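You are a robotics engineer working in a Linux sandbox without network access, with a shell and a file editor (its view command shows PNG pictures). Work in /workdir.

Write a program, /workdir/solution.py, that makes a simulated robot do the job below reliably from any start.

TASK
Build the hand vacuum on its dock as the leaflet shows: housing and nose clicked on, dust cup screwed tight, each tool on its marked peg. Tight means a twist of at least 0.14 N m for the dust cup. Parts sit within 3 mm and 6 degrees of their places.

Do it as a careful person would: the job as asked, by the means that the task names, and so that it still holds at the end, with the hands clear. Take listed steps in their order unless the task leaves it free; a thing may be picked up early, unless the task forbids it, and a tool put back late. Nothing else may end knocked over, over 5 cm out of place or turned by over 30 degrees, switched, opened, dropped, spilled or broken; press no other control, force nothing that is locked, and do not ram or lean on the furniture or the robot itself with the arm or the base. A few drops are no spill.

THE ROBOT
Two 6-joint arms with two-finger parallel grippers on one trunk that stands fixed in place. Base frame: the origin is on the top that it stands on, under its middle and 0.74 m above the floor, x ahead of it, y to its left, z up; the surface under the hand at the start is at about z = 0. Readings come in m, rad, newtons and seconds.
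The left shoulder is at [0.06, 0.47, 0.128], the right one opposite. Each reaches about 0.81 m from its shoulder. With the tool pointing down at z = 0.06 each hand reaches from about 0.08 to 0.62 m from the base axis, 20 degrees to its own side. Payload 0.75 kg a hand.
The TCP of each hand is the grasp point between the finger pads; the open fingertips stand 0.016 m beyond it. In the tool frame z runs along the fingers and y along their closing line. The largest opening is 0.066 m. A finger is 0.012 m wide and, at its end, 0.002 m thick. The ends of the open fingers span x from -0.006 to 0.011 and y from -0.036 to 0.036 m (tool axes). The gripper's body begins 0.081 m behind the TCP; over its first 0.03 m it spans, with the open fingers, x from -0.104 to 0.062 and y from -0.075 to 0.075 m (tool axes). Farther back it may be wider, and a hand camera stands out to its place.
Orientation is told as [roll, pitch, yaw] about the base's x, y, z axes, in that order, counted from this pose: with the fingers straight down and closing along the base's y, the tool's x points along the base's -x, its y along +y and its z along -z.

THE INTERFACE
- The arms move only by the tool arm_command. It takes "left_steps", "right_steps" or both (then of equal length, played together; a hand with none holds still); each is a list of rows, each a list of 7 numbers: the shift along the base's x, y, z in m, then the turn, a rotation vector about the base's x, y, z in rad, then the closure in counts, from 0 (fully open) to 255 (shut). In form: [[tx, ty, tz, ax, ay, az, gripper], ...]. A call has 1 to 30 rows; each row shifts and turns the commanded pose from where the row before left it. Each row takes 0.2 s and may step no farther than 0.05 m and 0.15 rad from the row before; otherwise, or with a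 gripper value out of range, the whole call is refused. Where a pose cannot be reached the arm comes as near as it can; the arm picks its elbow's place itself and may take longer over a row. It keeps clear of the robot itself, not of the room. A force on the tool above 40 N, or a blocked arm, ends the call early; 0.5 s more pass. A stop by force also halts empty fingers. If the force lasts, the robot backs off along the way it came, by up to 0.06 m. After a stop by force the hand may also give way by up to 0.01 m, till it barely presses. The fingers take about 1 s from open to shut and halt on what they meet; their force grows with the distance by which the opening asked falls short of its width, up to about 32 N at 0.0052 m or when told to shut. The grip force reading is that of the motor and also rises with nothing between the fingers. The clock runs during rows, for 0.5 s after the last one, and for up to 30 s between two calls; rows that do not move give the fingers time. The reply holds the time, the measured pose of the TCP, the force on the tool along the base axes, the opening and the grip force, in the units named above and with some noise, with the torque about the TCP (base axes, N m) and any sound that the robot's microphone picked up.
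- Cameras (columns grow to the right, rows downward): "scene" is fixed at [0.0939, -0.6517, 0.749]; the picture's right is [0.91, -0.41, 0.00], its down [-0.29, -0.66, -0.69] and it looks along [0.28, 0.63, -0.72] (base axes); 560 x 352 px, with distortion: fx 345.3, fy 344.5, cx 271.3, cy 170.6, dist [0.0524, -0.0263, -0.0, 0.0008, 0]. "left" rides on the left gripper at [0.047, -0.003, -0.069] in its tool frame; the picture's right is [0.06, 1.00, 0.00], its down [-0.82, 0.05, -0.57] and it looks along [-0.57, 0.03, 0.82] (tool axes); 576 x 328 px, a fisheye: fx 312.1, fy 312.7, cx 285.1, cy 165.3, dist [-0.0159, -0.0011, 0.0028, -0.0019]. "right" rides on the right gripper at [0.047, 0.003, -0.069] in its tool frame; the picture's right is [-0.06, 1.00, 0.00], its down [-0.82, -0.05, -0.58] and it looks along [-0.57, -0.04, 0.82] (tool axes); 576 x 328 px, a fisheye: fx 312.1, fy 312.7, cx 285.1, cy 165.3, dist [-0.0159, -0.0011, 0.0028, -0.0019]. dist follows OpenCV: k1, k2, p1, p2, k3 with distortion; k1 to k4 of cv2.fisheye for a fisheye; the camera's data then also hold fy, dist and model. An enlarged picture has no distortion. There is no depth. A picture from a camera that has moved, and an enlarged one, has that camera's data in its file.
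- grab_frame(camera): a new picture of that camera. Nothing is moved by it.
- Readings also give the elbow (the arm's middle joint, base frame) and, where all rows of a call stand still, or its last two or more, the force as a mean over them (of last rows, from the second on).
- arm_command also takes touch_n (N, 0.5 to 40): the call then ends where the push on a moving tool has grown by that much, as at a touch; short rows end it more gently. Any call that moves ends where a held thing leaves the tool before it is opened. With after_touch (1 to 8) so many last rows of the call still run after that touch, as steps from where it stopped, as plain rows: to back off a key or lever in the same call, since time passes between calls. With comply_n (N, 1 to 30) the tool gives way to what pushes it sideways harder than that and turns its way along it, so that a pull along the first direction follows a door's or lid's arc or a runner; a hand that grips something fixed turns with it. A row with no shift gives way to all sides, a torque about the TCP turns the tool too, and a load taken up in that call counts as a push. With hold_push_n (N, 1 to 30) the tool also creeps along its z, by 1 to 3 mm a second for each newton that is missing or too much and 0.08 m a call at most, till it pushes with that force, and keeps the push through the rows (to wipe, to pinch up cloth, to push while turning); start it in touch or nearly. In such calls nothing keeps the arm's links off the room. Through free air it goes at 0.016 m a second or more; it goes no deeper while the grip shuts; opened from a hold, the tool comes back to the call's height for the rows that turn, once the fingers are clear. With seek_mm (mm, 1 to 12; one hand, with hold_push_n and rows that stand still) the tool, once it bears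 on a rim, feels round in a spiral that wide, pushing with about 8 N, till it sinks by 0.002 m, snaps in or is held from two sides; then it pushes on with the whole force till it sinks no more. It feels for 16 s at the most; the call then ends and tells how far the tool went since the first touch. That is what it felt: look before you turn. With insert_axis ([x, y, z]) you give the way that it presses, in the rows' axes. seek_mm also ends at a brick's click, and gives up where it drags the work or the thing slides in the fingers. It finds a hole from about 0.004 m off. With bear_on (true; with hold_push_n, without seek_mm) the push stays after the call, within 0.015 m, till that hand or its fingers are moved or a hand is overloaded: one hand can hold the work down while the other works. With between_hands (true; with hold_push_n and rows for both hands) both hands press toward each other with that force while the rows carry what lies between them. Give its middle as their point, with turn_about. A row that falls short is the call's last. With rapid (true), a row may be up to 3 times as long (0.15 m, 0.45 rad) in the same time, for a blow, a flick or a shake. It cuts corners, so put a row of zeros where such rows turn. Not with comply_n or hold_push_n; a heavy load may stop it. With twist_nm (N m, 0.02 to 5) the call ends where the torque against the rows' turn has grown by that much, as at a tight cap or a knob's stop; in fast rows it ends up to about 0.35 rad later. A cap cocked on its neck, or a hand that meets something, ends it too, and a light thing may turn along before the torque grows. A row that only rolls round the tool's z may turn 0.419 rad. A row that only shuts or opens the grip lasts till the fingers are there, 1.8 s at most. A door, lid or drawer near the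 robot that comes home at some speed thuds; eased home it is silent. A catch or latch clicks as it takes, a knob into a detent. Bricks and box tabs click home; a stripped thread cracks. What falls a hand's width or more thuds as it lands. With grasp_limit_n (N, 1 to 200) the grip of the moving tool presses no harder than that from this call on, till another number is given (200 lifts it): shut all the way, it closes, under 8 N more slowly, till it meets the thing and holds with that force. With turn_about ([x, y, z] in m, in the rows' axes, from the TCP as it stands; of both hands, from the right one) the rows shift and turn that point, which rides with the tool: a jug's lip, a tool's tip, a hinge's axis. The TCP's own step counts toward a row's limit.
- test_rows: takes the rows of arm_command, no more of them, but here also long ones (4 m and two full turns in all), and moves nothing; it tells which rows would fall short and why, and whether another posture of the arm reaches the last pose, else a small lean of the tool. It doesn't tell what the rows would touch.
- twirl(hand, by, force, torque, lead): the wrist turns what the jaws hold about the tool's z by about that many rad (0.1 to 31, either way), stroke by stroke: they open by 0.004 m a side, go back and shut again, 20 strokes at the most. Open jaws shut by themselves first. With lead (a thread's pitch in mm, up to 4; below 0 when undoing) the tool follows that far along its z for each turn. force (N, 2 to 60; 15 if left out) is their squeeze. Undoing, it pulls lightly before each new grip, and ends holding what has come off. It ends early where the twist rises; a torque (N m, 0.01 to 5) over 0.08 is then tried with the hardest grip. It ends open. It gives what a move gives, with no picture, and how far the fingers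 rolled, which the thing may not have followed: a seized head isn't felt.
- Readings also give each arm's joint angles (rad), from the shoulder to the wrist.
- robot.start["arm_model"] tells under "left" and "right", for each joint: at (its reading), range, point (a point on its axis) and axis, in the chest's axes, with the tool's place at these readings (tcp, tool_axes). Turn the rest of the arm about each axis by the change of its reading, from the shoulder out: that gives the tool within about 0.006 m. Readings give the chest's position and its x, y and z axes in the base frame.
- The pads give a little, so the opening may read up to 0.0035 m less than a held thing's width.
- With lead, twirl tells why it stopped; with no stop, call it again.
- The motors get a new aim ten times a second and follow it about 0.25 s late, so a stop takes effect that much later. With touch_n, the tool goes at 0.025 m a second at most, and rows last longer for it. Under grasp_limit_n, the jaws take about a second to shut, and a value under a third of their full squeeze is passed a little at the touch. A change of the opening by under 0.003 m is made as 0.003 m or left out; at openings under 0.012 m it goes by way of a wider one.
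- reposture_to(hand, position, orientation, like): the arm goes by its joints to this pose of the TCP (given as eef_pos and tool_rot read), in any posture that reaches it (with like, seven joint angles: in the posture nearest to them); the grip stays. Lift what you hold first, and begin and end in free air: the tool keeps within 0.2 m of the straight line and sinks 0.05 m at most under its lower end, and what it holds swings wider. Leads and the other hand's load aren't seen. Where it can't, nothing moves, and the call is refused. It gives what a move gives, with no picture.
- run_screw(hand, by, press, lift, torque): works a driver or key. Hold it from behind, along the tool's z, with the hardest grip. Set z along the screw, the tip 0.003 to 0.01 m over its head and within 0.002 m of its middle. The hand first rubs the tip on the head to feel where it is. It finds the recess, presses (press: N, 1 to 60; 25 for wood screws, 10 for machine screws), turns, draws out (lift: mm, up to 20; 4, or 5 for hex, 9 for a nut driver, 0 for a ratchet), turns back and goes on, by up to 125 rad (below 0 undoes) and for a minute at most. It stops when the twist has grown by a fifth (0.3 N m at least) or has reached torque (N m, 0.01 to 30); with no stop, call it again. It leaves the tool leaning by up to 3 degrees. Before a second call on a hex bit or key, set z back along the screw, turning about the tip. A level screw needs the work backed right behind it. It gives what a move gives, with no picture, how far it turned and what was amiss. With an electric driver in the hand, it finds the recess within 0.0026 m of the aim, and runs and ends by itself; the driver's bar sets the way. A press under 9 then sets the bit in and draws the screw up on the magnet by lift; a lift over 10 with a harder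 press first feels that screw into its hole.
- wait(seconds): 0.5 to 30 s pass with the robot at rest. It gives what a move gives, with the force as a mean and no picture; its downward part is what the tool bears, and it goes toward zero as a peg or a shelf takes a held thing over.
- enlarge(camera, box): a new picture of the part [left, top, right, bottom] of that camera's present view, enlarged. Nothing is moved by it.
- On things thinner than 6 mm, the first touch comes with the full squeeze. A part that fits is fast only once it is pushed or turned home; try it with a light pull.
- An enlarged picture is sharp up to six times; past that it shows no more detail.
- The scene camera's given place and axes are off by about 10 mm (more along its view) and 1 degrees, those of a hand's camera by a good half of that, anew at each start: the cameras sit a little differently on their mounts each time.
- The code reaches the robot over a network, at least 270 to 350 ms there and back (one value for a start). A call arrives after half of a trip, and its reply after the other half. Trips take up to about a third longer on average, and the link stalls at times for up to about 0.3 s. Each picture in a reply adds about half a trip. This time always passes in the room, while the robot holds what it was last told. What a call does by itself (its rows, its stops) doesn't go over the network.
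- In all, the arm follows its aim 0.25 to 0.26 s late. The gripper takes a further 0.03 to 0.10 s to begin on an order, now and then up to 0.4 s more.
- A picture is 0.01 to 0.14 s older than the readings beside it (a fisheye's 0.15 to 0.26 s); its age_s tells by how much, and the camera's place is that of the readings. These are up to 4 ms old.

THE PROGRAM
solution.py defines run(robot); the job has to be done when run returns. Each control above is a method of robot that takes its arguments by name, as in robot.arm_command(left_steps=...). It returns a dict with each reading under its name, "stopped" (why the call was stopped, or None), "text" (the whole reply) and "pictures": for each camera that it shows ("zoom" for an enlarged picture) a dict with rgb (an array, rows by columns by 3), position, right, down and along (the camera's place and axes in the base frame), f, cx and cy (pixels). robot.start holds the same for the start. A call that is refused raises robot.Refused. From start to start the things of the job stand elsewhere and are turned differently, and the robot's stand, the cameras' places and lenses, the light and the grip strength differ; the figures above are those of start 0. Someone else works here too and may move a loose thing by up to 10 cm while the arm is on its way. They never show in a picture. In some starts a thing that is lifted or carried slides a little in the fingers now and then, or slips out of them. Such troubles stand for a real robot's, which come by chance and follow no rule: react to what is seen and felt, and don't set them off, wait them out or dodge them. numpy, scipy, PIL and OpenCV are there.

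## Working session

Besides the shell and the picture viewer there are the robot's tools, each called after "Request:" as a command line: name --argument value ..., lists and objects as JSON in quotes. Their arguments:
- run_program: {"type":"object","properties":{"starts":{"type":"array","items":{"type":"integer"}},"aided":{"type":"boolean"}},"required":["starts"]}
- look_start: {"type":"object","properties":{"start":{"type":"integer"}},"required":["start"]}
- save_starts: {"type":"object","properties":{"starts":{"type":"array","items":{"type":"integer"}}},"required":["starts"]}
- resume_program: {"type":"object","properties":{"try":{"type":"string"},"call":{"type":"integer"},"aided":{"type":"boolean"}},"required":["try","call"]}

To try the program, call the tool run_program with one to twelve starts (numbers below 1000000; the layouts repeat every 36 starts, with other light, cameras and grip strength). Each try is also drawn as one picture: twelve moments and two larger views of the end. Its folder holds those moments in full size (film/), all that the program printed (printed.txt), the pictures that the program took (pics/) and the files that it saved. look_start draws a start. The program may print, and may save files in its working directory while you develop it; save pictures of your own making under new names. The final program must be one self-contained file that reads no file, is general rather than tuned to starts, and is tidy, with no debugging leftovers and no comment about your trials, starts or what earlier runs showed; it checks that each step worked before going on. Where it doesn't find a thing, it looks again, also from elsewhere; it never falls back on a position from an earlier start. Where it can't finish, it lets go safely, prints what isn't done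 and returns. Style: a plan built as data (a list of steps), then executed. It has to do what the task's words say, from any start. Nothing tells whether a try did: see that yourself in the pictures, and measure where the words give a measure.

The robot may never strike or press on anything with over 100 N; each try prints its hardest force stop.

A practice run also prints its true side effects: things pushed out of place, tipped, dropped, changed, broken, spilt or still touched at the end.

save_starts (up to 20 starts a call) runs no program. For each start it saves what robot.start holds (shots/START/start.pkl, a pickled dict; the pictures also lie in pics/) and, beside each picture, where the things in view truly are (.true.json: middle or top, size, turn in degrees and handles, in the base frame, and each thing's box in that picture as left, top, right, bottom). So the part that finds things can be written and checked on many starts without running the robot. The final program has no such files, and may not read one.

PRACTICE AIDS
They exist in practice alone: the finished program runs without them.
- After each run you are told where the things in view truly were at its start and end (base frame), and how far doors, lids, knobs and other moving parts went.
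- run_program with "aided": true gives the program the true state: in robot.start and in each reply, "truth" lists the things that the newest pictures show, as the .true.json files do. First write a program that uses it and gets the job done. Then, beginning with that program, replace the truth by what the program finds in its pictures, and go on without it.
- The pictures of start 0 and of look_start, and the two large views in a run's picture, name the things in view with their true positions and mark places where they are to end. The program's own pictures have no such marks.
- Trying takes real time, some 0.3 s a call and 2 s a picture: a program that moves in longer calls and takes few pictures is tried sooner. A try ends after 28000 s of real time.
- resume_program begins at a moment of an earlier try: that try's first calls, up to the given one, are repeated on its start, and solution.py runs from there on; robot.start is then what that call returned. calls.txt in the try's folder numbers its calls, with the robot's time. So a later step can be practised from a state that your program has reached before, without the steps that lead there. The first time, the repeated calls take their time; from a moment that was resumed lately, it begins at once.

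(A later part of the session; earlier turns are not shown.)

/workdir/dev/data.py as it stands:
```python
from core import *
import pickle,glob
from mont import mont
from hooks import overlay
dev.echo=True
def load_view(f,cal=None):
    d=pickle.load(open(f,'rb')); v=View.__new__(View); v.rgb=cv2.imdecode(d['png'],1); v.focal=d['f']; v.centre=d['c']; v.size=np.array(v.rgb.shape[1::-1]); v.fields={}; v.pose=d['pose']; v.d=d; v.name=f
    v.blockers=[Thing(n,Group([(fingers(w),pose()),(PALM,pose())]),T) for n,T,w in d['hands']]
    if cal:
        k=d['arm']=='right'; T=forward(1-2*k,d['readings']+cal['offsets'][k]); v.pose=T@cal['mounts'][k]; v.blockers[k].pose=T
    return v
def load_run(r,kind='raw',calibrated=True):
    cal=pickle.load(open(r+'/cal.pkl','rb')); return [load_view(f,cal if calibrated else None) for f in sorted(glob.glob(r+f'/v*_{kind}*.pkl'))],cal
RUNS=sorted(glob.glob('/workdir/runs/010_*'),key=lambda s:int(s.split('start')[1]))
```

```bash
cd /workdir; cat src/d_arm.py src/e_cell.py
```

```text
# ---------------------------------------------------------------- an arm

STIFFNESS = np.array([100.0, 228, 187, 102, 131, 33])  # N m per rad
FRICTION = np.array([4.3, 10, 8, 1.2, 1.3, 5]) * 1e-3  # rad that a joint trails its aim
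STICKING = np.array([6, 8, 8, 0, 0, 12]) * 1e-3  # rad below which a step is lost, or jumps
SAG = np.array([0, 0.04, 0.025, 0.058, 0.035, 0])  # rad that the arm's weight takes per m of lever
LEVERS = np.array([0.55, 0.55, 0.45, 0.25, 0.25, 0.12])  # m that the hand sweeps per rad
TOOL_DOWN = np.diag([-1.0, 1, -1])
FRAME = np.array([576, 328])


class Arm:
    def __init__(self, cell, name):
        self.cell, self.name, self.side = cell, name, 1 if name == 'left' else -1
        picture = cell.robot.start['pictures'][name]
        self.lens = {key: picture[key] for key in ('f', 'cx', 'cy')}
        axes = turn(turn_of(np.c_[picture['right'], picture['down'], picture['along']]))
        self.offsets = np.zeros(6)
        self.mount = self.given_mount = invert(self.pose) @ pose(picture['position'], axes)
        self.aim, self.aim_known = self.readings, False
        self.way, self.trim = np.zeros(6), np.zeros(6)
        self.closure, self.grip, self.load, self.grasp = 0, None, None, None
        self.claimed = np.zeros((0, 6))  # postures that the other arm must leave room for

    @property
    def readings(self):
        return np.delete(self.cell.state[self.name + '_joint angles'], 2)

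    @property
    def joints(self):
        return self.readings + self.offsets

    @property
    def pose(self):
        return forward(self.side, self.joints)

    @property
    def opening(self):
        return self.cell.state[self.name + '_grip_width']

    @property
    def wrench(self):
        state = self.cell.state
        return np.r_[state.get(self.name + '_mean force', state[self.name + '_contact_force']),
                     state[self.name + '_moment']]

    @property
    def other(self):
        return next(arm for arm in self.cell.arms if arm is not self)

    @property
    def grips(self):
        return self.closure == 255

    @property
    def cargo(self):
        """Corners of what the hand holds, in the tool frame."""
        return carry(invert(self.grasp), self.load.shape.corners) if self.load else NOTHING

    def outline(self):
        shape = Group([(fingers(self.opening), pose()), (PALM, pose())])
        return Thing(self.name, shape, self.pose)

    def balls(self, q, opening, cargo=NOTHING):
        """Centres and radii of balls that cover the fingers, the cargo and the arm."""
        tool, elbow, wrist, _ = links(self.side, q)
        rest = np.vstack([cargo, PALM_BALLS[:, :3]])
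        hand = np.concatenate([carry(tool, finger_points(opening)), carry(tool, rest)], -2)
        part = np.linspace(0.2, 1, 5)[:, None]
        limbs = [a[..., None, :] + part * (b - a)[..., None, :]
                 for a, b in ((wrist, elbow), (elbow, shoulder(self.side)))]
        radii = np.r_[np.zeros(hand.shape[-2] - len(PALM_BALLS)), PALM_BALLS[:, 3], [0.042] * 10]
        return np.concatenate([hand] + limbs, -2), radii

    def aim_for(self, q, push=0):
        """What to ask of the motors, so that the arm comes to these angles and pushes down so hard."""
        give = -jacobian(self.side, q)[2] * (push / STIFFNESS - SAG)
        return q - self.offsets + give + self.way * FRICTION + self.trim

    def send(self, aims, hold=2, **options):
        """Leads the motors through these joint angles."""
        rows = []
        for aim in aims:
            step = gap(forward(self.side, aim), forward(self.side, self.aim))
            count = int(max(norm(step[:3]) / 0.049, norm(step[3:]) / 0.149)) + 1
            rows += [[*(step / count).tolist(), self.closure]] * count
            self.aim = aim
        rows += [[0, 0, 0, 0, 0, 0, self.closure]] * hold
        for first in range(0, len(rows), 30):
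            steps = {self.name + '_steps': rows[first:first + 30]}
            reply = self.cell.call('arm_command', **steps, **options)
            self.aim_known &= 'out of reach' not in reply['text']
            if reply['stopped']:
                for arm in self.cell.arms:
                    arm.way, arm.aim_known = np.zeros(6), False
                    arm.aim = arm.aim_for(arm.joints)
                raise Stopped(f"the {self.name} arm was stopped: {reply['stopped']}")

    def follow(self, route, speed=0.2, hold=2, push=0, **options):
        """Moves smoothly through joint angles, at up to this many metres a second."""
        route = np.vstack([self.joints, route])
        route = np.vstack([route[:1]] + [np.linspace(a, b, int(abs(b - a).max() / 0.05) + 2)[1:]
                                         for a, b in zip(route, route[1:])])
        tool = forward(self.side, route)
        turns = turn_of(tool[1:, :3, :3] @ tool[:-1, :3, :3].transpose(0, 2, 1))
        lengths = np.r_[0, np.cumsum(1e-9 + np.max([
            norm(np.diff(tool[:, :3, 3], axis=0)), 0.32 * norm(turns),
            0.25 * abs(np.diff(route, axis=0)).max(1)], 0))]
        count = int(lengths[-1] / (0.2 * speed) + 2)
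        pace = np.minimum(np.minimum(np.arange(count) + 1, np.arange(count, 0, -1)), 2)
        if lengths[-1] > 0.06:
            self.trim = np.zeros(6)
        aims, last, self.way = [], route[0], np.zeros(6)
        for mark in np.cumsum(pace) / pace.sum() * lengths[-1]:
            q = np.array([np.interp(mark, lengths, column) for column in route.T])
            moves = abs(q - last) > 0.7e-3
            self.way, last = np.where(moves, np.sign(q - last), self.way), np.where(moves, q, last)
            aims.append(self.aim_for(q, push))
        self.send(aims, hold, **options)
        if len(aims) > 5: log('      follow', self.name, len(aims), ((self.joints - route[-1]) * 1e3).round(0))  #DEV

    def line(self, goal):
        """Joint angles along the straight way to a pose."""
        start = self.pose
        step = gap(goal, start)
        count = int(max(norm(step[:3]) / 0.01, norm(step[3:]) / 0.06)) + 1
        return inverse(self.side, np.array([nudged(start, step * k / count, start[:3, 3])
                                            for k in range(1, count + 1)]))

    def slide(self, goal, speed=0.08, hold=2, **options):
        route = self.line(goal)
        if not reachable(route).all():
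            raise NoWay(f'the {self.name} arm does not reach')
        self.follow(route, speed, hold, **options)

    def ease(self, goal, point=ORIGIN, hold=1):
        """Brings a point of the tool to a near goal. The wrist makes up for joints that would stick."""
        q, exact, weights = self.joints, inverse(self.side, goal), 1 / spread(0.3, 2, 0.7, 2)
        if not reachable(exact):
            raise NoWay(f'the {self.name} arm does not reach')
        free = abs(exact - q) >= STICKING
        for _ in range(3):
            slopes = jacobian(self.side, q, point) * weights[:, None]
            error = gap(goal, forward(self.side, q), point) * weights
            q[free] += np.linalg.lstsq(slopes[:, free], error, rcond=None)[0]
        self.follow([q], 0.04, hold)
        return q

    def settle(self, goal, point=ORIGIN, within=(0.5, 2.5, 1.2), rounds=3):
        """Eases to a goal in free air till the point is within (mm across, mm up, degrees) of it."""
        for attempt in range(rounds + 1):
            error = gap(goal, self.pose, point)
            log('     settle', (error * np.repeat([1e3, 1 / DEG], 3)).round(1))  #DEV
            if attempt == rounds or (abs(error) < spread(*within, 3)).all():
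                break
            missed = self.ease(goal, point, hold=2) - self.joints
            self.trim[3:5] += np.clip(missed[3:5], -4e-3, 4e-3)
        if norm(error[:2]) > 4 * MM or abs(error[2]) > 6 * MM:
            raise Trouble(f'something holds the {self.name} arm back')

    def relax(self):
        """Stops pushing."""
        self.follow([self.joints], hold=1)

    def reset_aim(self):
        """Tells the robot the whole commanded pose, which rows only shift. Needs free air."""
        aim = self.aim_for(self.joints)
        T = forward(self.side, aim)
        angles = Rotation.from_matrix(T[:3, :3] @ TOOL_DOWN).as_euler('xyz')
        try:
            self.cell.call('reposture_to', hand=self.name, position=T[:3, 3].tolist(),
                           orientation=angles.tolist(), like=np.insert(aim, 2, 0).tolist())
            self.aim, self.aim_known = aim, True
        except NoWay:
            self.aim, self.aim_known = aim, False

    def jaws(self, opening, force=200):
        self.closure = int(np.clip((WIDEST - opening) / WIDEST * 255, 0, 255))
        self.send([], hold=1, grasp_limit_n=force)

    def picture(self, point=None, half=None):
        """An enlarged picture that spans so far round a point, or the middle of the view."""
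        middle, size = np.array([self.lens['cx'], FRAME[1] / 2]), FRAME[1] / 2
        if half:
            v = local(self.pose @ self.mount, point)
            angle = np.arctan2(norm(v[:2]), v[2])
            size = np.clip(self.lens['f'] * np.arctan2(half, norm(v)), 30, 190)
            middle = (self.lens['cx'], self.lens['cy']) + self.lens['f'] * angle * unit(v[:2])
        halves = np.minimum(size, FRAME / 2)
        middle = np.clip(middle, halves, FRAME - halves)
        box = np.r_[middle - halves, middle + halves].tolist()
        return View(self.cell.call('enlarge', camera=self.name, box=box)['pictures']['zoom'], self)


# ---------------------------------------------------------------- the room and ways through it

ARM_FOOT = Turned([(0, 0), (120, 0), (120, 35), (102, 80), (92, 170), (0, 170)])
UNKNOWN = [Hull(grid((50, 800), (-350, 350), (0, 120))), Hull(grid((180, 800), (-650, 650), (0, 120))),
           Hull(grid((490, 800), (-330, 330), (0, 120)).tolist()
                + grid((570, 800), (-330, 330), (290,)).tolist())]
RUN_UP = 50 * MM  # straight way of the fingers to a grip and away from it
FAR, CRUISING = 0.03, 0.095  # room that is plenty; height that clears whatever stands on the board


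class Cell:
    """Both arms and all that is known to stand round them."""

    def __init__(self, robot):
        self.robot, self.state, self.heard = robot, robot.start, ''
        self.arms = [Arm(self, name) for name in ('left', 'right')]
        self.things = {k: Thing('unknown', shape, pose()) for k, shape in enumerate(UNKNOWN)}
        self.feet = [Thing('foot', ARM_FOOT, pose((x, y, 0)))
                     for x, y in ((0.06, 0.47), (0.06, -0.47), (-0.05, 0))]
        self.setbacks = 0

    def call(self, control, **arguments):
        try:
            reply = getattr(self.robot, control)(**arguments)
        except self.robot.Refused as refusal:
            dev.n += 1; log('  !! refused', control, refusal)  #DEV
            raise NoWay(f'{control} was refused: {refusal}') from refusal
        self.state = reply if 'left_joint angles' in reply else self.state
        self.heard += str(reply.get('heard') or '')
        dev.call(self, control, arguments, reply)  #DEV
        for arm in self.arms:
            if arm.load:
                arm.load.pose = arm.pose @ invert(arm.grasp)
        return reply

    def whim(self, shape):
        """Random costs, so that a try after a setback goes another way."""
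        return 0.25 * min(self.setbacks, 4) * RANDOM.random(shape)

    @property
    def floors(self):
        """What a loose part may rest on. Only one that has fallen can lie on the dock."""
        return [self.things[name] for name in ('board', 'dock')[:1 + bool(self.setbacks)]]

    def nearer_arm(self, point):
        return min(self.arms, key=lambda arm: norm(point - shoulder(arm.side)))

    def obstacles(self, but=()):
        carried = [arm.load for arm in self.arms]
        return [thing for thing in (*self.things.values(), *self.feet)
                if thing.name not in but and thing not in carried]

    def rooms(self, arm, q, opening=None, cargo=None, but=(), alone=False):
        """Distances of the arm and its cargo from the table, itself, the other arm and each thing."""
        opening = arm.opening if opening is None else opening
        centres, radii = arm.balls(q, opening, arm.cargo if cargo is None else cargo)
        palm, limbs = centres[:, -10 - len(PALM_BALLS):-13, None], centres[:, None, -10:]
        rooms = [(centres[:, :-3, 2] - radii[:-3]).min(1),
                 (norm(palm - limbs).min(2) - PALM_BALLS[:-3, 3]).min(1) - 0.04]
        if not alone:
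            postures = np.vstack([arm.other.joints, arm.other.claimed])
            others, sizes = arm.other.balls(postures, arm.other.opening, arm.other.cargo)
            others, sizes = np.vstack(others), np.tile(sizes, len(postures))
            near = norm(centres - others.mean(0)) < norm(others - others.mean(0)).max() + 0.12
            room = np.ones(near.shape)
            room[near] = (cdist(centres[near], others) - np.maximum(sizes, 0.008)).min(1, initial=1)
            rooms.append((room - radii).min(1) - 0.005)
        centres, radii = centres[:, :-3], radii[:-3]
        low, high = centres.min(1), centres.max(1)
        for thing in self.obstacles(but):
            corners = carry(thing.pose, thing.shape.corners)
            near = ((low < corners.max(0) + 0.07) & (high > corners.min(0) - 0.07)).all(1)
            rooms.append(np.full(len(q), FAR))
            if near.any():
                rooms[-1][near] = (thing.shape.distance(local(thing.pose, centres[near])) - radii).min(1)
        return np.transpose(rooms)

    def clearance(self, arm, q, *details, **more):
        return np.minimum(self.rooms(arm, q, *details, **more).min(1), FAR)

    @staticmethod
    def ways(arm, goal):
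        """Postures, and ways through them from the arm's own (0) to the goal (1), the shortest first."""
        nodes, exits, middles = [arm.joints, goal], [[0], [1]], [[]]
        for end, own in zip(nodes[:2], exits):
            T = forward(arm.side, end)
            inward = unit((shoulder(arm.side) - T[:3, 3]) * (1, 1, 0))
            for up, back, home in grid((0, 0.05, 0.11, 0.18), (0, 0.07), (0, 0.09))[1:]:
                q = inverse(arm.side, shifted(T, up * UP - back * T[:3, 2] + home * inward))
                if reachable(q):
                    own.append(len(nodes))
                    nodes.append(q)
        for waist, lift in grid(np.linspace(arm.joints[0], goal[0], 3), (-0.9, -0.4)):
            middles.append([len(nodes)])
            nodes.append(np.r_[waist, lift, 1.1 - lift, (arm.joints[3:] + goal[3:]) / 2])
        lengths = cdist(nodes * LEVERS, nodes * LEVERS)
        ways = [list(dict.fromkeys([0, a, *middle, b, 1]))
                for a, middle, b in itertools.product(exits[0], middles, exits[1])]
        ways.sort(key=lambda way: lengths[way[:-1], way[1:]].sum() + 0.02 * len(way))
        return np.array(nodes), lengths, ways

    def route(self, arm, goal, margin, height):
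        """A short way of straight legs in joint space that keeps this margin and height, or None.

        Near its two ends it need only win room from what they are close to.
        """
        nodes, lengths, ways = self.ways(arm, goal)
        tips, at_ends = forward(arm.side, nodes[:2])[:, :3, 3], self.rooms(arm, nodes[:2])
        if at_ends[1].min() < 0:
            return None
        margins, slopes = np.full((2, at_ends.shape[1]), [[margin], [8 * margin]])
        margins[0], slopes[0] = height, 8 * height
        clear = {}

        def is_clear(leg):
            if leg not in clear:
                q = np.linspace(*nodes[list(leg)], int(lengths[leg] / 0.014) + 2)
                away = np.maximum(cdist(forward(arm.side, q)[:, :3, 3], tips) - 0.01, 0)
                wanted = (at_ends - 1.5 * MM + slopes * away[..., None]).min(1)
                clear[leg] = (self.rooms(arm, q) >= np.minimum(margins, wanted)).all()
            return clear[leg]

        for way in ways:
            legs = sorted(zip(way, way[1:]), key=lambda leg: (leg not in clear, lengths[leg]))
            if all(map(is_clear, legs)):
                return nodes[way[1:]]
            if len(clear) > 150:
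                break
        return None

    def drive(self, arm, goal):
        """Goes to a posture by a free way, and checks that the arm has got there."""
        for attempt in range(3):
            self.steady(arm)
            ways = (self.route(arm, goal, *room) for room in ((0.018, CRUISING), (0.012, 0.03), (0.006, 0.01)))
            way = next((way for way in ways if way is not None), None)
            if way is None and not attempt and self.clearance(arm, arm.joints[None]) < 10 * MM:
                log('  !! withdraw', arm.name)  #DEV
                self.withdraw(arm)
                continue
            if way is None:
                log('  no way', arm.name, arm.joints, goal, (self.rooms(arm, np.array([arm.joints, goal])) * 1e3).round(0))  #DEV
                raise NoWay(f'no free way for the {arm.name} arm')
            arm.follow(way, 0.16 if arm.load else 0.22, hold=1)
            miss = gap(forward(arm.side, goal), arm.pose)
            if norm(miss[:3]) < 14 * MM and norm(miss[3:]) < 3 * DEG and abs(arm.joints - goal).max() < 0.3:
                return self.steady(arm)
            log('  !! missed', arm.name, goal, arm.joints - goal, miss)  #DEV
            arm.reset_aim()
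        raise Trouble(f'the {arm.name} arm does not get where it is sent')

    def withdraw(self, arm):
        """Draws the hand straight back, or up where that gives it more room."""
        def worth(route):
            room = self.clearance(arm, route)
            return min(room[-1], 10 * MM) + 3 * min(room.min(), 2 * MM)

        goals = [shifted(backed(arm.pose, back * RUN_UP), up * RUN_UP * UP)
                 for back, up in ((1, 0), (1.3, 0), (0.7, 0.7), (0.6, 0), (0, 1), (0, 1.8))]
        routes = [route for route in map(arm.line, goals) if reachable(route).all()]
        if routes:
            arm.follow(max(routes, key=worth), 0.08, hold=1)

    def steady(self, arm):
        """Sets an aim right that a stop has shifted, if the arm has room for that."""
        if not arm.aim_known and self.clearance(arm, arm.joints[None]) > 12 * MM:
            log('  !! reset', arm.name)  #DEV
            arm.reset_aim()

    def travel(self, arm, goal):
        """Drives to a posture, with the other arm out of the way unless that holds something."""
        if not reachable(goal):
            raise NoWay(f'the {arm.name} arm does not reach')
        if not arm.other.grips:
            self.park(arm.other)
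        self.drive(arm, goal)

    def park(self, arm):
        goal = inverse(arm.side, pose((0.27, 0.42 * arm.side, 0.3), pointing(-0.3 * arm.side, 0.2)))
        if abs(arm.joints - goal).max() > 0.1:
            self.drive(arm, goal)

    def viewpoints(self, arm, point, distances, elevations, rolls=(0,)):
        """Free postures whose camera looks at the point, as joints and (heading, elevation, distance)."""
        ahead = np.arctan2(*(point - shoulder(arm.side))[1::-1])
        choices = grid(ahead + np.arange(-5, 6) * 0.3, elevations, distances, rolls)
        heading, elevation, distance, roll = choices.T
        sight = pointing(heading, np.pi / 2 - elevation)
        axes = sight @ about(2, roll) @ about(1, 25 * DEG)
        eyes = point - distance[:, None] * sight[..., 2]
        q = inverse(arm.side, pose(eyes - axes @ arm.mount[:3, 3], axes))
        free = reachable(q)
        if free.any():
            free[free] = self.clearance(arm, q[free], alone=not arm.other.grips) > 0.022
        if not free.any():
            raise NoWay(f'the {arm.name} camera gets no view')
        return q[free], choices[free]
```

```bash
cd /workdir; cat src/j_hands.py; cat dev/t_shove.py dev/fake.py
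```

```text
# ---------------------------------------------------------------- taking and leaving

STRIDE = 10 * MM  # shorter steps get lost in the joints' friction
BEARING = 5  # N by which the load on the tool grows where a part is set on something
TIGHT = 0.26  # N m of twist as the wrists read it, which is up to 0.08 too much


class Hands:
    """Takes parts, carries them and lets them go."""

    def __init__(self, cell, eyes):
        self.cell, self.eyes = cell, eyes

    def reach_for(self, arm, thing, grip):
        """Brings the open fingers round a thing, after a last look at it from close by."""
        q = inverse(arm.side, backed(thing.pose @ grip.pose, RUN_UP * np.c_[[1, 1.3, 1.6]]))
        room = np.nan_to_num(self.cell.clearance(arm, q, alone=True), nan=-1)
        self.cell.travel(arm, q[np.argmax(np.minimum(room, 6 * MM))])
        arm.jaws(grip.opening)
        before = thing.pose  #DEV
        view, others = arm.picture(thing.centre, 0.06), self.eyes.others()
        score = locate(view, thing, spread(1.5, 1, 1.5, 1.5), others, scales=(1, 1, 2))
        log('reach', thing.name, arm.name, 'score', round(score, 2), 'share', round(certainty(view, thing), 2), (gap(thing.pose, before, thing.shape.middle) * np.repeat([1e3, 1 / DEG], 3)).round(1))  #DEV
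        keep('take ' + thing.name, view, [thing], others)  #DEV
        if score < MET:
            raise Trouble(f'the {thing.name} is no longer where it was')
        arm.grip = grip
        arm.slide(backed(thing.pose @ grip.pose, 25 * MM), 0.1, hold=0)
        arm.slide(thing.pose @ grip.pose, 0.05, touch_n=15)
        arm.settle(thing.pose @ grip.pose, within=(1.2, 1.5, 2), rounds=2)

    @staticmethod
    def shut(arm, thing):
        arm.jaws(0, SOFT.get(thing.name, 200))
        log('  shut', arm.opening, 'for', arm.grip.width, arm.cell.state[arm.name + '_grasp_force'])  #DEV
        if abs(arm.opening - arm.grip.width) > (14 if thing.name in SOFT else 7) * MM:
            raise Trouble(f'the fingers missed the {thing.name}')

    def take(self, arm, thing, grip):
        self.reach_for(arm, thing, grip)
        self.shut(arm, thing)
        arm.load, arm.grasp = thing, grip.pose
        self.lift(arm)
        self.eyes.look_in_hand(arm)

    def lift(self, arm, least=LIFT):
        """Raises what the hand holds straight up till it is clear of all round it."""
        goals = shifted(arm.pose, np.outer(np.arange(least, 0.13, 0.01), UP))
        q = inverse(arm.side, goals)
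        if reachable(q).any():
            room = self.cell.clearance(arm, q[reachable(q)], alone=True)
            arm.slide(goals[reachable(q)][np.argmax(np.minimum(room, 10 * MM))], 0.06)

    def let_go(self, arm):
        """Opens the fingers and draws them away."""
        if arm.load:
            arm.load.shape = PARTS[arm.load.name]
        arm.load, arm.claimed = None, arm.claimed[:0]
        arm.jaws(max(arm.grip.opening, arm.opening + 8 * MM))
        arm.grip, arm.aim_known = None, False
        self.cell.withdraw(arm)

    def carry_over(self, arm, places, rise, bothers=0):
        """Brings the held part to some height over that one of the places which suits the arm best."""
        tools = places @ arm.grasp
        costs = hardship(self.cell, arm, arm.load, tools, np.full(len(tools), arm.grip.opening), rise) + bothers
        costs += 0.1 * np.nan_to_num(norm((inverse(arm.side, tools) - arm.joints) * LEVERS))
        log('  over', costs.min().round(2))  #DEV
        for k in np.argsort(costs)[:min(4, np.isfinite(costs).sum())]:
            with suppress(NoWay):
                self.cell.travel(arm, inverse(arm.side, shifted(tools[k], rise * UP)))
                return places[k]
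        raise NoWay(f'the {arm.load.name} cannot be set down with this grip')

    @staticmethod
    def sink(arm, place, entry, beyond):
        """Lowers the held part to its entry, then in strides till it bears. Returns its height over the place."""
        goal, foot, free = place @ arm.grasp, invert(arm.grasp)[:3, 3], arm.wrench[2]
        first = entry + 1.5 * MM
        for stop in np.linspace(first, -beyond, int((first + beyond) / STRIDE + 0.7) + 1):
            arm.ease(shifted(goal, stop * UP), foot, hold=2)
            log('    sink', round(stop * 1e3, 1), 'off', (gap(arm.load.pose, place) * np.repeat([1e3, 1 / DEG], 3)).round(1), arm.wrench.round(2))  #DEV
            if arm.wrench[2] - free > BEARING and gap(arm.load.pose, place)[2] > stop + 1.5 * MM:
                break
        height = gap(arm.load.pose, place)[2]
        arm.relax()
        return height

    def tighten(self, arm, thing, angle):
        """Turns a thing in strokes of this angle, in steps that shorten as the twist grows. Tells if it got tight."""
        turns = about(2, -np.arange(0, angle + DEG, 5 * DEG))
        arc, twist = inverse(arm.side, level(thing.pose) @ pose(axes=turns) @ arm.grip.pose), 0
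        for _ in range(int(20 / angle)):
            self.shut(arm, thing)
            rest = arc[1:]
            while len(rest) and twist < TIGHT:
                piece, rest = np.split(rest, [3 if twist < 0.12 else 1])
                arm.follow(piece, 0.16, hold=0, push=4)
                twist = (arm.wrench[5] - arm.other.wrench[5]) / 2
                log('    turn', len(rest), round(twist, 2), 'off', (gap(arm.pose @ invert(arm.grip.pose), thing.pose) * np.repeat([1e3, 1 / DEG], 3)).round(1), arm.wrench.round(2), arm.other.wrench.round(2), self.cell.heard)  #DEV
            arm.relax()
            if twist >= TIGHT:
                return True
            arm.jaws(arm.grip.opening)
            arm.follow(arc[::-1], 0.2)
        return False

    def has_room(self, arm, place):
        """Whether the hand, as it now holds the part, stays clear of all else with the part in this place."""
        return self.cell.clearance(arm, inverse(arm.side, place @ arm.grasp)[None], cargo=NOTHING, alone=True) > 0

    def set_down(self, arm, places, bothers):
        """Stands or lays the held part on one of the places, turned about its axis as suits the arm."""
        turned = np.concatenate([spun(place, PARTS[arm.load.name]) for place in places])
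        for _ in range(3):
            place = self.carry_over(arm, turned, LIFT, np.repeat(bothers, len(turned) // len(places)))
            with suppress(Unseen):
                self.eyes.look_in_hand(arm)
            if self.has_room(arm, place):
                arm.slide(shifted(place, 15 * MM * UP) @ arm.grasp, 0.06)
                self.sink(arm, place, 3 * MM, 6 * MM)
                return self.let_go(arm)
        raise NoWay(f'the {arm.load.name} keeps sliding in the fingers')

    def put_aside(self, arm):
        """Sets the held part down at a free spot: standing or lying, else as it is held."""
        part = arm.load
        bothers, places = zip(*((bother, down.pose) for bother, down in resting_places(self.cell, part)))
        with suppress(NoWay):
            return self.set_down(arm, places, bothers)
        axes = about(2, np.arange(12) * np.pi / 6) @ part.pose[:3, :3]
        places = np.array([resting(part.name, own, spot, self.cell.floors).pose
                           for spot in free_spots(self.cell, part) for own in axes])
        for height in (0, 6 * MM, 14 * MM):
            with suppress(NoWay):
                return self.set_down(arm, shifted(places, height * UP), np.zeros(len(places)))
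        raise NoWay(f'the {part.name} cannot be set down')

    def free(self, arm):
        """Leaves the hand empty and away from what it has touched."""
        if arm.load:
            self.cell.call('wait', seconds=1.5)
            if arm.opening > 0.4 * arm.grip.width:
                self.lift(arm, least=10 * MM)
                with suppress(Unseen):
                    self.eyes.look_in_hand(arm)
                return self.put_aside(arm)
            arm.load.pose = resting(arm.load.name, arm.load.pose[:3, :3], arm.load.centre, self.cell.floors).pose
        if arm.grip:
            self.let_go(arm)
        elif arm.opening < 15 * MM:
            self.cell.withdraw(arm)
            arm.jaws(WIDEST)

    def shove(self, thing):
        """Pushes a part out of a spot where no grip reaches it."""
        arm, start, end = plan_shove(self.cell, thing)
        self.cell.park(arm)
        arm.jaws(4 * MM)
        self.cell.travel(arm, inverse(arm.side, backed(start, RUN_UP)))
        arm.slide(start, 0.05, touch_n=15)
        arm.settle(start, within=(2, 1.5, 3), rounds=2)
        arm.slide(end, 0.025, touch_n=15)
        thing.pose = shifted(thing.pose, SHOVE * unit(gap(end, start)[:3]))
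        self.free(arm)
from fake import *
import sys,time
run,tag,name=sys.argv[1:4]
job=job_at(run,tag); cell=job.cell; cell.state=dict(cell.state); cell.setbacks=0
for a in cell.arms:
    put(a,inverse(a.side, pose((0.27, 0.42 * a.side, 0.3), pointing(-0.3 * a.side, 0.2)))-a.offsets)
t=job.things[name]; print(t.centre,t.pose[:3,2]); t0=time.process_time(); plan_shove(cell,t); print(time.process_time()-t0)
from data import *
class FakeRobot:
    class Refused(Exception): pass
    def __init__(s,start): s.start=pickle.load(open(f'/workdir/shots/{start%36}/start.pkl','rb'))
def job_at(run,part):
    job=Job(FakeRobot(int(run.split('start')[1]))); dev.restore(job,f'/workdir/runs/{run}/cp_{part}.pkl',globals()); return job
def put(arm,readings): arm.cell.state[arm.name+'_joint angles']=np.insert(readings,2,0)
```

```bash
cd /workdir; cat src/k_job.py
```

```text
# ---------------------------------------------------------------- the job

@dataclass(eq=False)
class Step:
    """A method of the job, and what it works on. Lengths are in millimetres."""
    action: str
    part: str = ''
    base: str = ''
    place: tuple = (0, 0, 0)  # of the part's foot, in the frame of the base
    depth: float = 0  # how far over its place the part first meets the assembly
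    rest: float = 0  # how far over its place it may come to rest before it is clicked or screwed home
    drop: float = 0  # how far over its place the fingers must let it go

    @property
    def entry(self):
        """How far the hand lowers the part after that has met the assembly, in metres."""
        return (self.depth - self.drop) * MM

    @property
    def rise(self):
        return self.entry + HEADROOM

    def __str__(self):
        return ACTIONS[self.action].format(**vars(self))


ACTIONS = {'survey': 'find the dock and the parts', 'secure': 'keep the parts from rolling off the board',
           'put': 'put the {part} on the {base}', 'click': 'click the {part} home',
           'screw': 'screw the {part} tight', 'review': 'look over the work'}
PLAN = [
    Step('survey'),
    Step('secure'),
    Step('put', 'battery handle', 'dock', SOCKET_AT / MM, depth=18),
    Step('put', 'fan motor', 'battery handle', (0, 0, 58), depth=12),
    Step('put', 'motor housing', 'battery handle', (0, 0, 58), depth=38, rest=2),
    Step('click', 'motor housing'),
    Step('put', 'foam filter', 'motor housing', (0, 0, 48), depth=34, drop=12),
    Step('put', 'pleated filter', 'motor housing', (0, 0, 70), depth=12),
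    Step('put', 'mesh shroud', 'motor housing', (0, 0, 59.5), depth=47),
    Step('put', 'dust cup', 'motor housing', (0, 0, 48), depth=63, rest=11),
    Step('screw', 'dust cup'),
    Step('put', 'nose cone', 'dust cup', (0, 0, 75), depth=12, rest=2),
    Step('click', 'nose cone'),
    Step('put', 'slot nozzle', 'dock', PEGS_AT[0] / MM, depth=18),
    Step('put', 'dusting brush', 'dock', PEGS_AT[1] / MM, depth=18),
    Step('put', 'wide nozzle', 'dock', PEGS_AT[2] / MM, depth=18),
    Step('review'),
]
PUTTING = {step.part: step for step in PLAN if step.action == 'put'}
TOWER = list(PUTTING)[:8]  # the parts of the vacuum itself, from the bottom up
MOST_SETBACKS = 16
ROLL = 20 * MM  # how far a lying part may roll by itself
HEADROOM, HOVER = 22 * MM, 11 * MM  # heights over the assembly at which a part arrives and is lined up


class Job:
    """Carries out the plan. A step that fails raises Trouble, and is begun again after a look round."""

    def __init__(self, robot):
        self.cell = Cell(robot)
        self.eyes = Eyes(self.cell)
        self.hands = Hands(self.cell, self.eyes)
        self.things, self.done = self.cell.things, set()

    @property
    def left(self):
        return [step for step in PLAN if step not in self.done]

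    @property
    def built(self):
        return [name for name, step in PUTTING.items() if step in self.done]

    @property
    def loose(self):
        return [name for name in PUTTING if name not in self.built]

    def is_fast(self, name):
        return any(step.part == name and step.action != 'put' for step in self.done)

    def carry_out(self):
        shaken = False
        while self.left and self.cell.setbacks < MOST_SETBACKS:
            try:
                if shaken:
                    self.recover()
                step, shaken = self.left[0], False
                log('=====', step); dev.checkpoint(self, step)  #DEV
                getattr(self, step.action)(step)
                self.done.add(step)
                print('Done:', step)
            except (Trouble, ValueError) as trouble:
                print('Setback:', trouble)
                log('##### TROUBLE', trouble); dev.trouble()  #DEV
                self.cell.setbacks, shaken = self.cell.setbacks + 1, True
            if self.cell.heard.rfind('pop') > self.cell.heard.rfind('snap'):
                print('A click has come undone.')
                self.done, self.cell.heard = {step for step in self.done if step.action != 'click'}, ''

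    def recover(self):
        for arm in self.cell.arms:
            self.hands.free(arm)
        if self.done:
            self.check_assembly()

    def clear_hands(self):
        for move, arm in itertools.product((self.hands.free, self.cell.park), self.cell.arms):
            with suppress(Trouble):
                move(arm)

    # ------------------------------------------------------------ the assembly as it is seen

    def seat(self, step):
        base = level(self.things['dock'].pose) if step.base == 'dock' else self.seat(PUTTING[step.base])
        return base @ pose(np.array(step.place) * MM)

    def release(self, step):
        """Where the part is when the fingers let it go."""
        return shifted(self.seat(step), UP * step.drop * MM)

    def measure(self, step, own, side):
        """How far two pictures show the part from its seat. The assembly is taken to be where it is seen."""
        part, dock, seat = self.things[step.part], self.things['dock'], self.seat(step)
        names = TOWER[:TOWER.index(step.part)] if step.base != 'dock' else []
        members = [(PARTS[name], invert(seat) @ self.seat(PUTTING[name])) for name in names]
        base = Thing(step.base, Group(members or [(DOCK, invert(seat) @ dock.pose)]), seat)
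        self.eyes.compare(own, side, part, base, self.eyes.others(step.part, *names or ['dock']))
        entry = 0.5 * step.depth * MM * UP
        move = np.r_[gap(base.pose, seat, entry)[:3], 0, 0, 0 if names else wrap(yaw(base.pose) - yaw(seat))]
        for name in {'dock', *self.built} & set(self.things) - {step.part}:
            self.things[name].pose = nudged(self.things[name].pose, move, seat[:3, 3])
        error = gap(part.pose, self.seat(step))[:3]
        log('   error', (error * 1e3).round(1), 'lean', round(lean(part.pose) / DEG, 1), 'yaw', round(wrap(yaw(part.pose) - yaw(self.seat(step)), np.pi) / DEG, 1))  #DEV
        return error

    def watch(self, arm, step, point, half):
        """Brings the other hand's camera to look at the joint from the side."""
        along, things = unit(arm.pose[:3, 1] * (1, 1, 0)), [self.things[step.part], self.things[step.base]]
        return self.eyes.sight(arm.other, point, half, NEAR, FLAT, things=things,
                               liking=lambda rays: 2 * abs(rays[:, 2] + 0.45) + 0.5 * abs(abs(rays @ along) - 0.7))

    def sits(self, step, own, side, unsure=2):
        """Whether two pictures show the part in its place, where it may be so many mm higher or lower than thought."""
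        part, rest = self.things[step.part], 0 if self.is_fast(step.part) else step.rest
        locate(own, part, spread(1.5, unsure, 1.5, 1.5), self.eyes.others())
        error, seat = self.measure(step, own, side), self.seat(step)
        twist = 0 if part.shape.round else abs(wrap(yaw(part.pose) - yaw(seat), np.pi))
        if norm(error[:2]) > 4 * MM or not -4 < error[2] / MM < rest + 4 or max(lean(part.pose), twist) > 4.5 * DEG:
            return False
        part.pose = shifted(seat, UP * np.clip(error[2], 0, rest * MM))
        return True

    def stands(self, step):
        """Whether a part is in its place, after two looks if need be. Raises Unseen if it is not even near."""
        seen, shape = None, PARTS[step.part]
        slope = -0.6 if shape.round else -0.9  # of the line of sight
        for distances, height in ((NEAR[1:], 0), (NEAR[2:], step.depth / 3)):
            part = self.things[step.part] = Thing(step.part, shape, shifted(self.seat(step), UP * height * MM))
            views = self.eyes.two_sights(carry(part.pose, shape.middle / 2), 0.075, distances, np.r_[FLAT[1:], STEEP[4:]],
                                         lambda rays: 2 * abs(rays[:, 2] - slope), [part])
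            with suppress(Unseen):
                if self.sits(step, *views, unsure=2 + 0.7 * height):
                    return True
                seen = part
        del self.things[step.part]
        if not seen:
            raise Unseen(f'the {step.part} is not on the {step.base}')
        self.things[step.part] = seen
        return False

    def check_assembly(self):
        """Finds the dock again, and looks from the top down which parts are in their places."""
        self.eyes.find_dock(self.built)
        covered = False
        for name, step in reversed(PUTTING.items()):
            part, seat = self.things.get(name), self.seat(step)
            if part and norm((part.centre - seat[:3, 3])[:2]) > 25 * MM:
                continue
            if covered and name in TOWER:
                self.things.setdefault(name, Thing(name, PARTS[name], seat))
                self.done.add(step)
                continue
            self.done.discard(step)
            with suppress(Unseen):
                if self.stands(step) or self.is_fast(name):
                    self.done.add(step)
                covered = name in TOWER
            if step not in self.done: log('##### NOT IN PLACE', name, covered)  #DEV

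    # ------------------------------------------------------------ the actions

    def survey(self, step):
        sure = self.eyes.survey()
        for name in PARTS:
            if name not in sure:
                with suppress(Trouble):
                    self.eyes.find(name, self.loose)

    def review(self, step):
        self.check_assembly()
        if self.left != [step]:
            raise Trouble('the work has come apart')

    def secure(self, step):
        """Moves parts that might roll off the board to its free spots, the nearest to its edge first."""
        leeways = {name: leeway(self.things[name], self.things['board']) for name in self.loose if name in self.things}
        log('leeways', {k: round(v * 1e3) for k, v in leeways.items() if v < 1})  #DEV
        for name in sorted(leeways, key=leeways.get):
            if leeways[name] < ROLL and self.cell.setbacks < 2:
                self.fetch(PUTTING[name], direct=False)

    def fetch(self, step, direct=True):
        """Takes a part. Returns the arm if its grip suits the part's place, else sets the part down for a new one."""
        part = self.eyes.find(step.part, self.loose)
        try:
            move = plan_move(self.cell, part, self.release(step), step.rise, direct)
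        except NoWay:
            return self.hands.shove(part)
        log('plan', round(move.cost, 2), move.arm.name, 'tilt', round(np.arccos(-move.grip.pose[2, 2]) / DEG), 'direct' if move.place is None else move.place[:3, 3])  #DEV
        self.done, self.cell.heard = {other for other in self.done if other.part != step.part}, ''
        self.hands.take(move.arm, part, move.grip)
        return move.arm if move.place is None else self.hands.set_down(move.arm, [move.place], [0])

    def put(self, step):
        for _ in range(5):
            if arm := self.fetch(step):
                places = spun(self.release(step), PARTS[step.part])
                return self.put_on(arm, step, self.hands.carry_over(arm, places, step.rise))
        raise Trouble(f'no grip on the {step.part} suits its place')

    def put_on(self, arm, step, place):
        """Lines the held part up by sight, lowers it into its place and lets it go."""
        part = arm.load
        point, half = self.seat(step)[:3, 3] + UP * (0.7 * step.depth + 8) * MM, (45 + 0.6 * step.depth) * MM
        tool, entry = place @ arm.grasp, step.entry
        claimed = inverse(arm.side, np.array([tool, backed(tool, RUN_UP), shifted(tool, UP * entry)]))
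        arm.claimed = claimed[reachable(claimed)]
        arm.slide(shifted(tool, (entry + HOVER) * UP), 0.05)
        side = self.watch(arm, step, point, half)
        for attempt in range(6):
            place = self.line_up(arm, step, place, entry, side, point, half)
            dither = about(2, 2.4 * attempt) @ (0.6 * MM * np.sqrt(attempt), 0, 0)
            short = self.hands.sink(arm, shifted(place, dither), entry, 0 if step.drop else 3 * MM)
            log('  short', round(short * 1e3, 1), self.cell.heard)  #DEV
            if short < (step.rest + 6 + step.drop / 2) * MM:
                break
            entry = min(short, entry)
            arm.slide(shifted(place, (entry + HOVER) * UP) @ arm.grasp, 0.04)
            side = arm.other.picture(point, half)
        else:
            raise Trouble(f'the {step.part} does not go into its place')
        self.hands.let_go(arm)
        part.pose = shifted(part.pose, -UP * (short + step.drop * MM - np.clip(short, 0, step.rest * MM)))
        self.inspect(arm, step, 2 + step.rest / 4)

    def line_up(self, arm, step, place, entry, side, point, half):
        """Brings the held part over its seat, a stride above its entry. Returns the place as now seen."""
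        for attempt in range(3):
            error = self.measure(step, self.eyes.look_in_hand(arm), side)
            arm.grasp = invert(arm.load.pose) @ arm.pose
            if lean(arm.load.pose) > 15 * DEG:
                raise Trouble(f'the {step.part} has swung round in the fingers')
            seats = spun(self.release(step), PARTS[step.part])
            place = min(seats, key=lambda T: abs(wrap(yaw(T) - yaw(place))))
            twist = abs(wrap(yaw(arm.load.pose) - yaw(place))) * (not arm.load.shape.round)
            low = gap(arm.load.pose, place)[2] < entry + HOVER / 2
            if attempt == 2 or norm(error[:2]) < 4 * MM and max(lean(arm.load.pose), twist) < 3.5 * DEG and not low:
                break
            arm.ease(shifted(place, (entry + HOVER) * UP) @ arm.grasp, invert(arm.grasp)[:3, 3], hold=2)
            side = arm.other.picture(point, half)
        if not self.hands.has_room(arm, place):
            raise Trouble(f'the {step.part} has slid too far in the fingers')
        return place

    def inspect(self, arm, step, unsure):
        """Looks with both hands at a part that the one has just let go."""
        part = self.things[step.part]
        point = carry(part.pose, part.shape.middle / 2)
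        if not self.sits(step, arm.picture(part.centre, 0.07), arm.other.picture(point, 0.075), unsure):
            raise Trouble(f'the {step.part} does not sit in its place')

    def click(self, step):
        """Presses with the fingertips on the assembly's topmost ledge, ever harder, till it snaps."""
        if 'snap' in self.cell.heard:
            return
        top = copy(self.things[[name for name in self.built if name in LEDGES][-1]])
        kinds = pressing_grips(top.name)
        arm, grip = easiest_grip(self.cell, self.cell.arms, top, kinds, 0.3 * kinds.tilts)
        self.hands.reach_for(arm, top, grip)
        self.hands.shut(arm, top)
        goal = arm.pose
        for push in (8, 13, 18, 22, 26, 30, 33):
            arm.slide(shifted(goal, UP * (arm.pose[2, 3] - goal[2, 3])), hold=2, push=push)
            log('    press', push, 'off', (gap(arm.pose, goal) * np.repeat([1e3, 1 / DEG], 3)).round(1), arm.wrench.round(2), self.cell.heard)  #DEV
            if 'snap' in self.cell.heard or arm.pose[2, 3] < goal[2, 3] - 10 * MM:
                break
        arm.relax()
        self.hands.let_go(arm)
        if 'snap' not in self.cell.heard:
            raise Trouble(f'the {step.part} does not click')
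        self.things[step.part].pose = self.seat(PUTTING[step.part])

    def screw(self, step):
        """Turns the part clockwise, stroke by stroke, while the other hand holds its base."""
        putting = PUTTING[step.part]
        part, base = copy(self.things[step.part]), copy(self.things[putting.base])
        arm, kinds = self.cell.nearer_arm(part.centre), grips(base.name)
        flat = np.where((kinds.tilts > 55 * DEG) & (kinds.tilts < 95 * DEG), 1 - np.sin(kinds.tilts), np.inf)
        holder, hold = easiest_grip(self.cell, [arm.other], base, kinds, flat)
        self.hands.reach_for(holder, base, hold)
        self.hands.shut(holder, base)
        grip, angle = plan_stroke(self.cell, arm, part)
        self.hands.reach_for(arm, part, grip)
        tight = self.hands.tighten(arm, part, angle)
        self.hands.let_go(arm)
        self.hands.let_go(holder)
        if not tight:
            raise Trouble(f'the {step.part} does not get tight')
        self.things[step.part].pose = self.seat(putting)
        self.inspect(arm, putting, 2)
        if gap(self.things[step.part].pose, self.seat(putting))[2] > 3 * MM:
            raise Trouble(f'the {step.part} has jammed short of its place')
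        self.things[step.part].pose = self.seat(putting)


def run(robot):
    job = Job(robot)
    dev.resume(job, globals())  #DEV
    try:
        job.carry_out()
    finally:
        dev.ending()  #DEV
        job.clear_hands()
        for step in job.left:
            print('Not done:', step)
```

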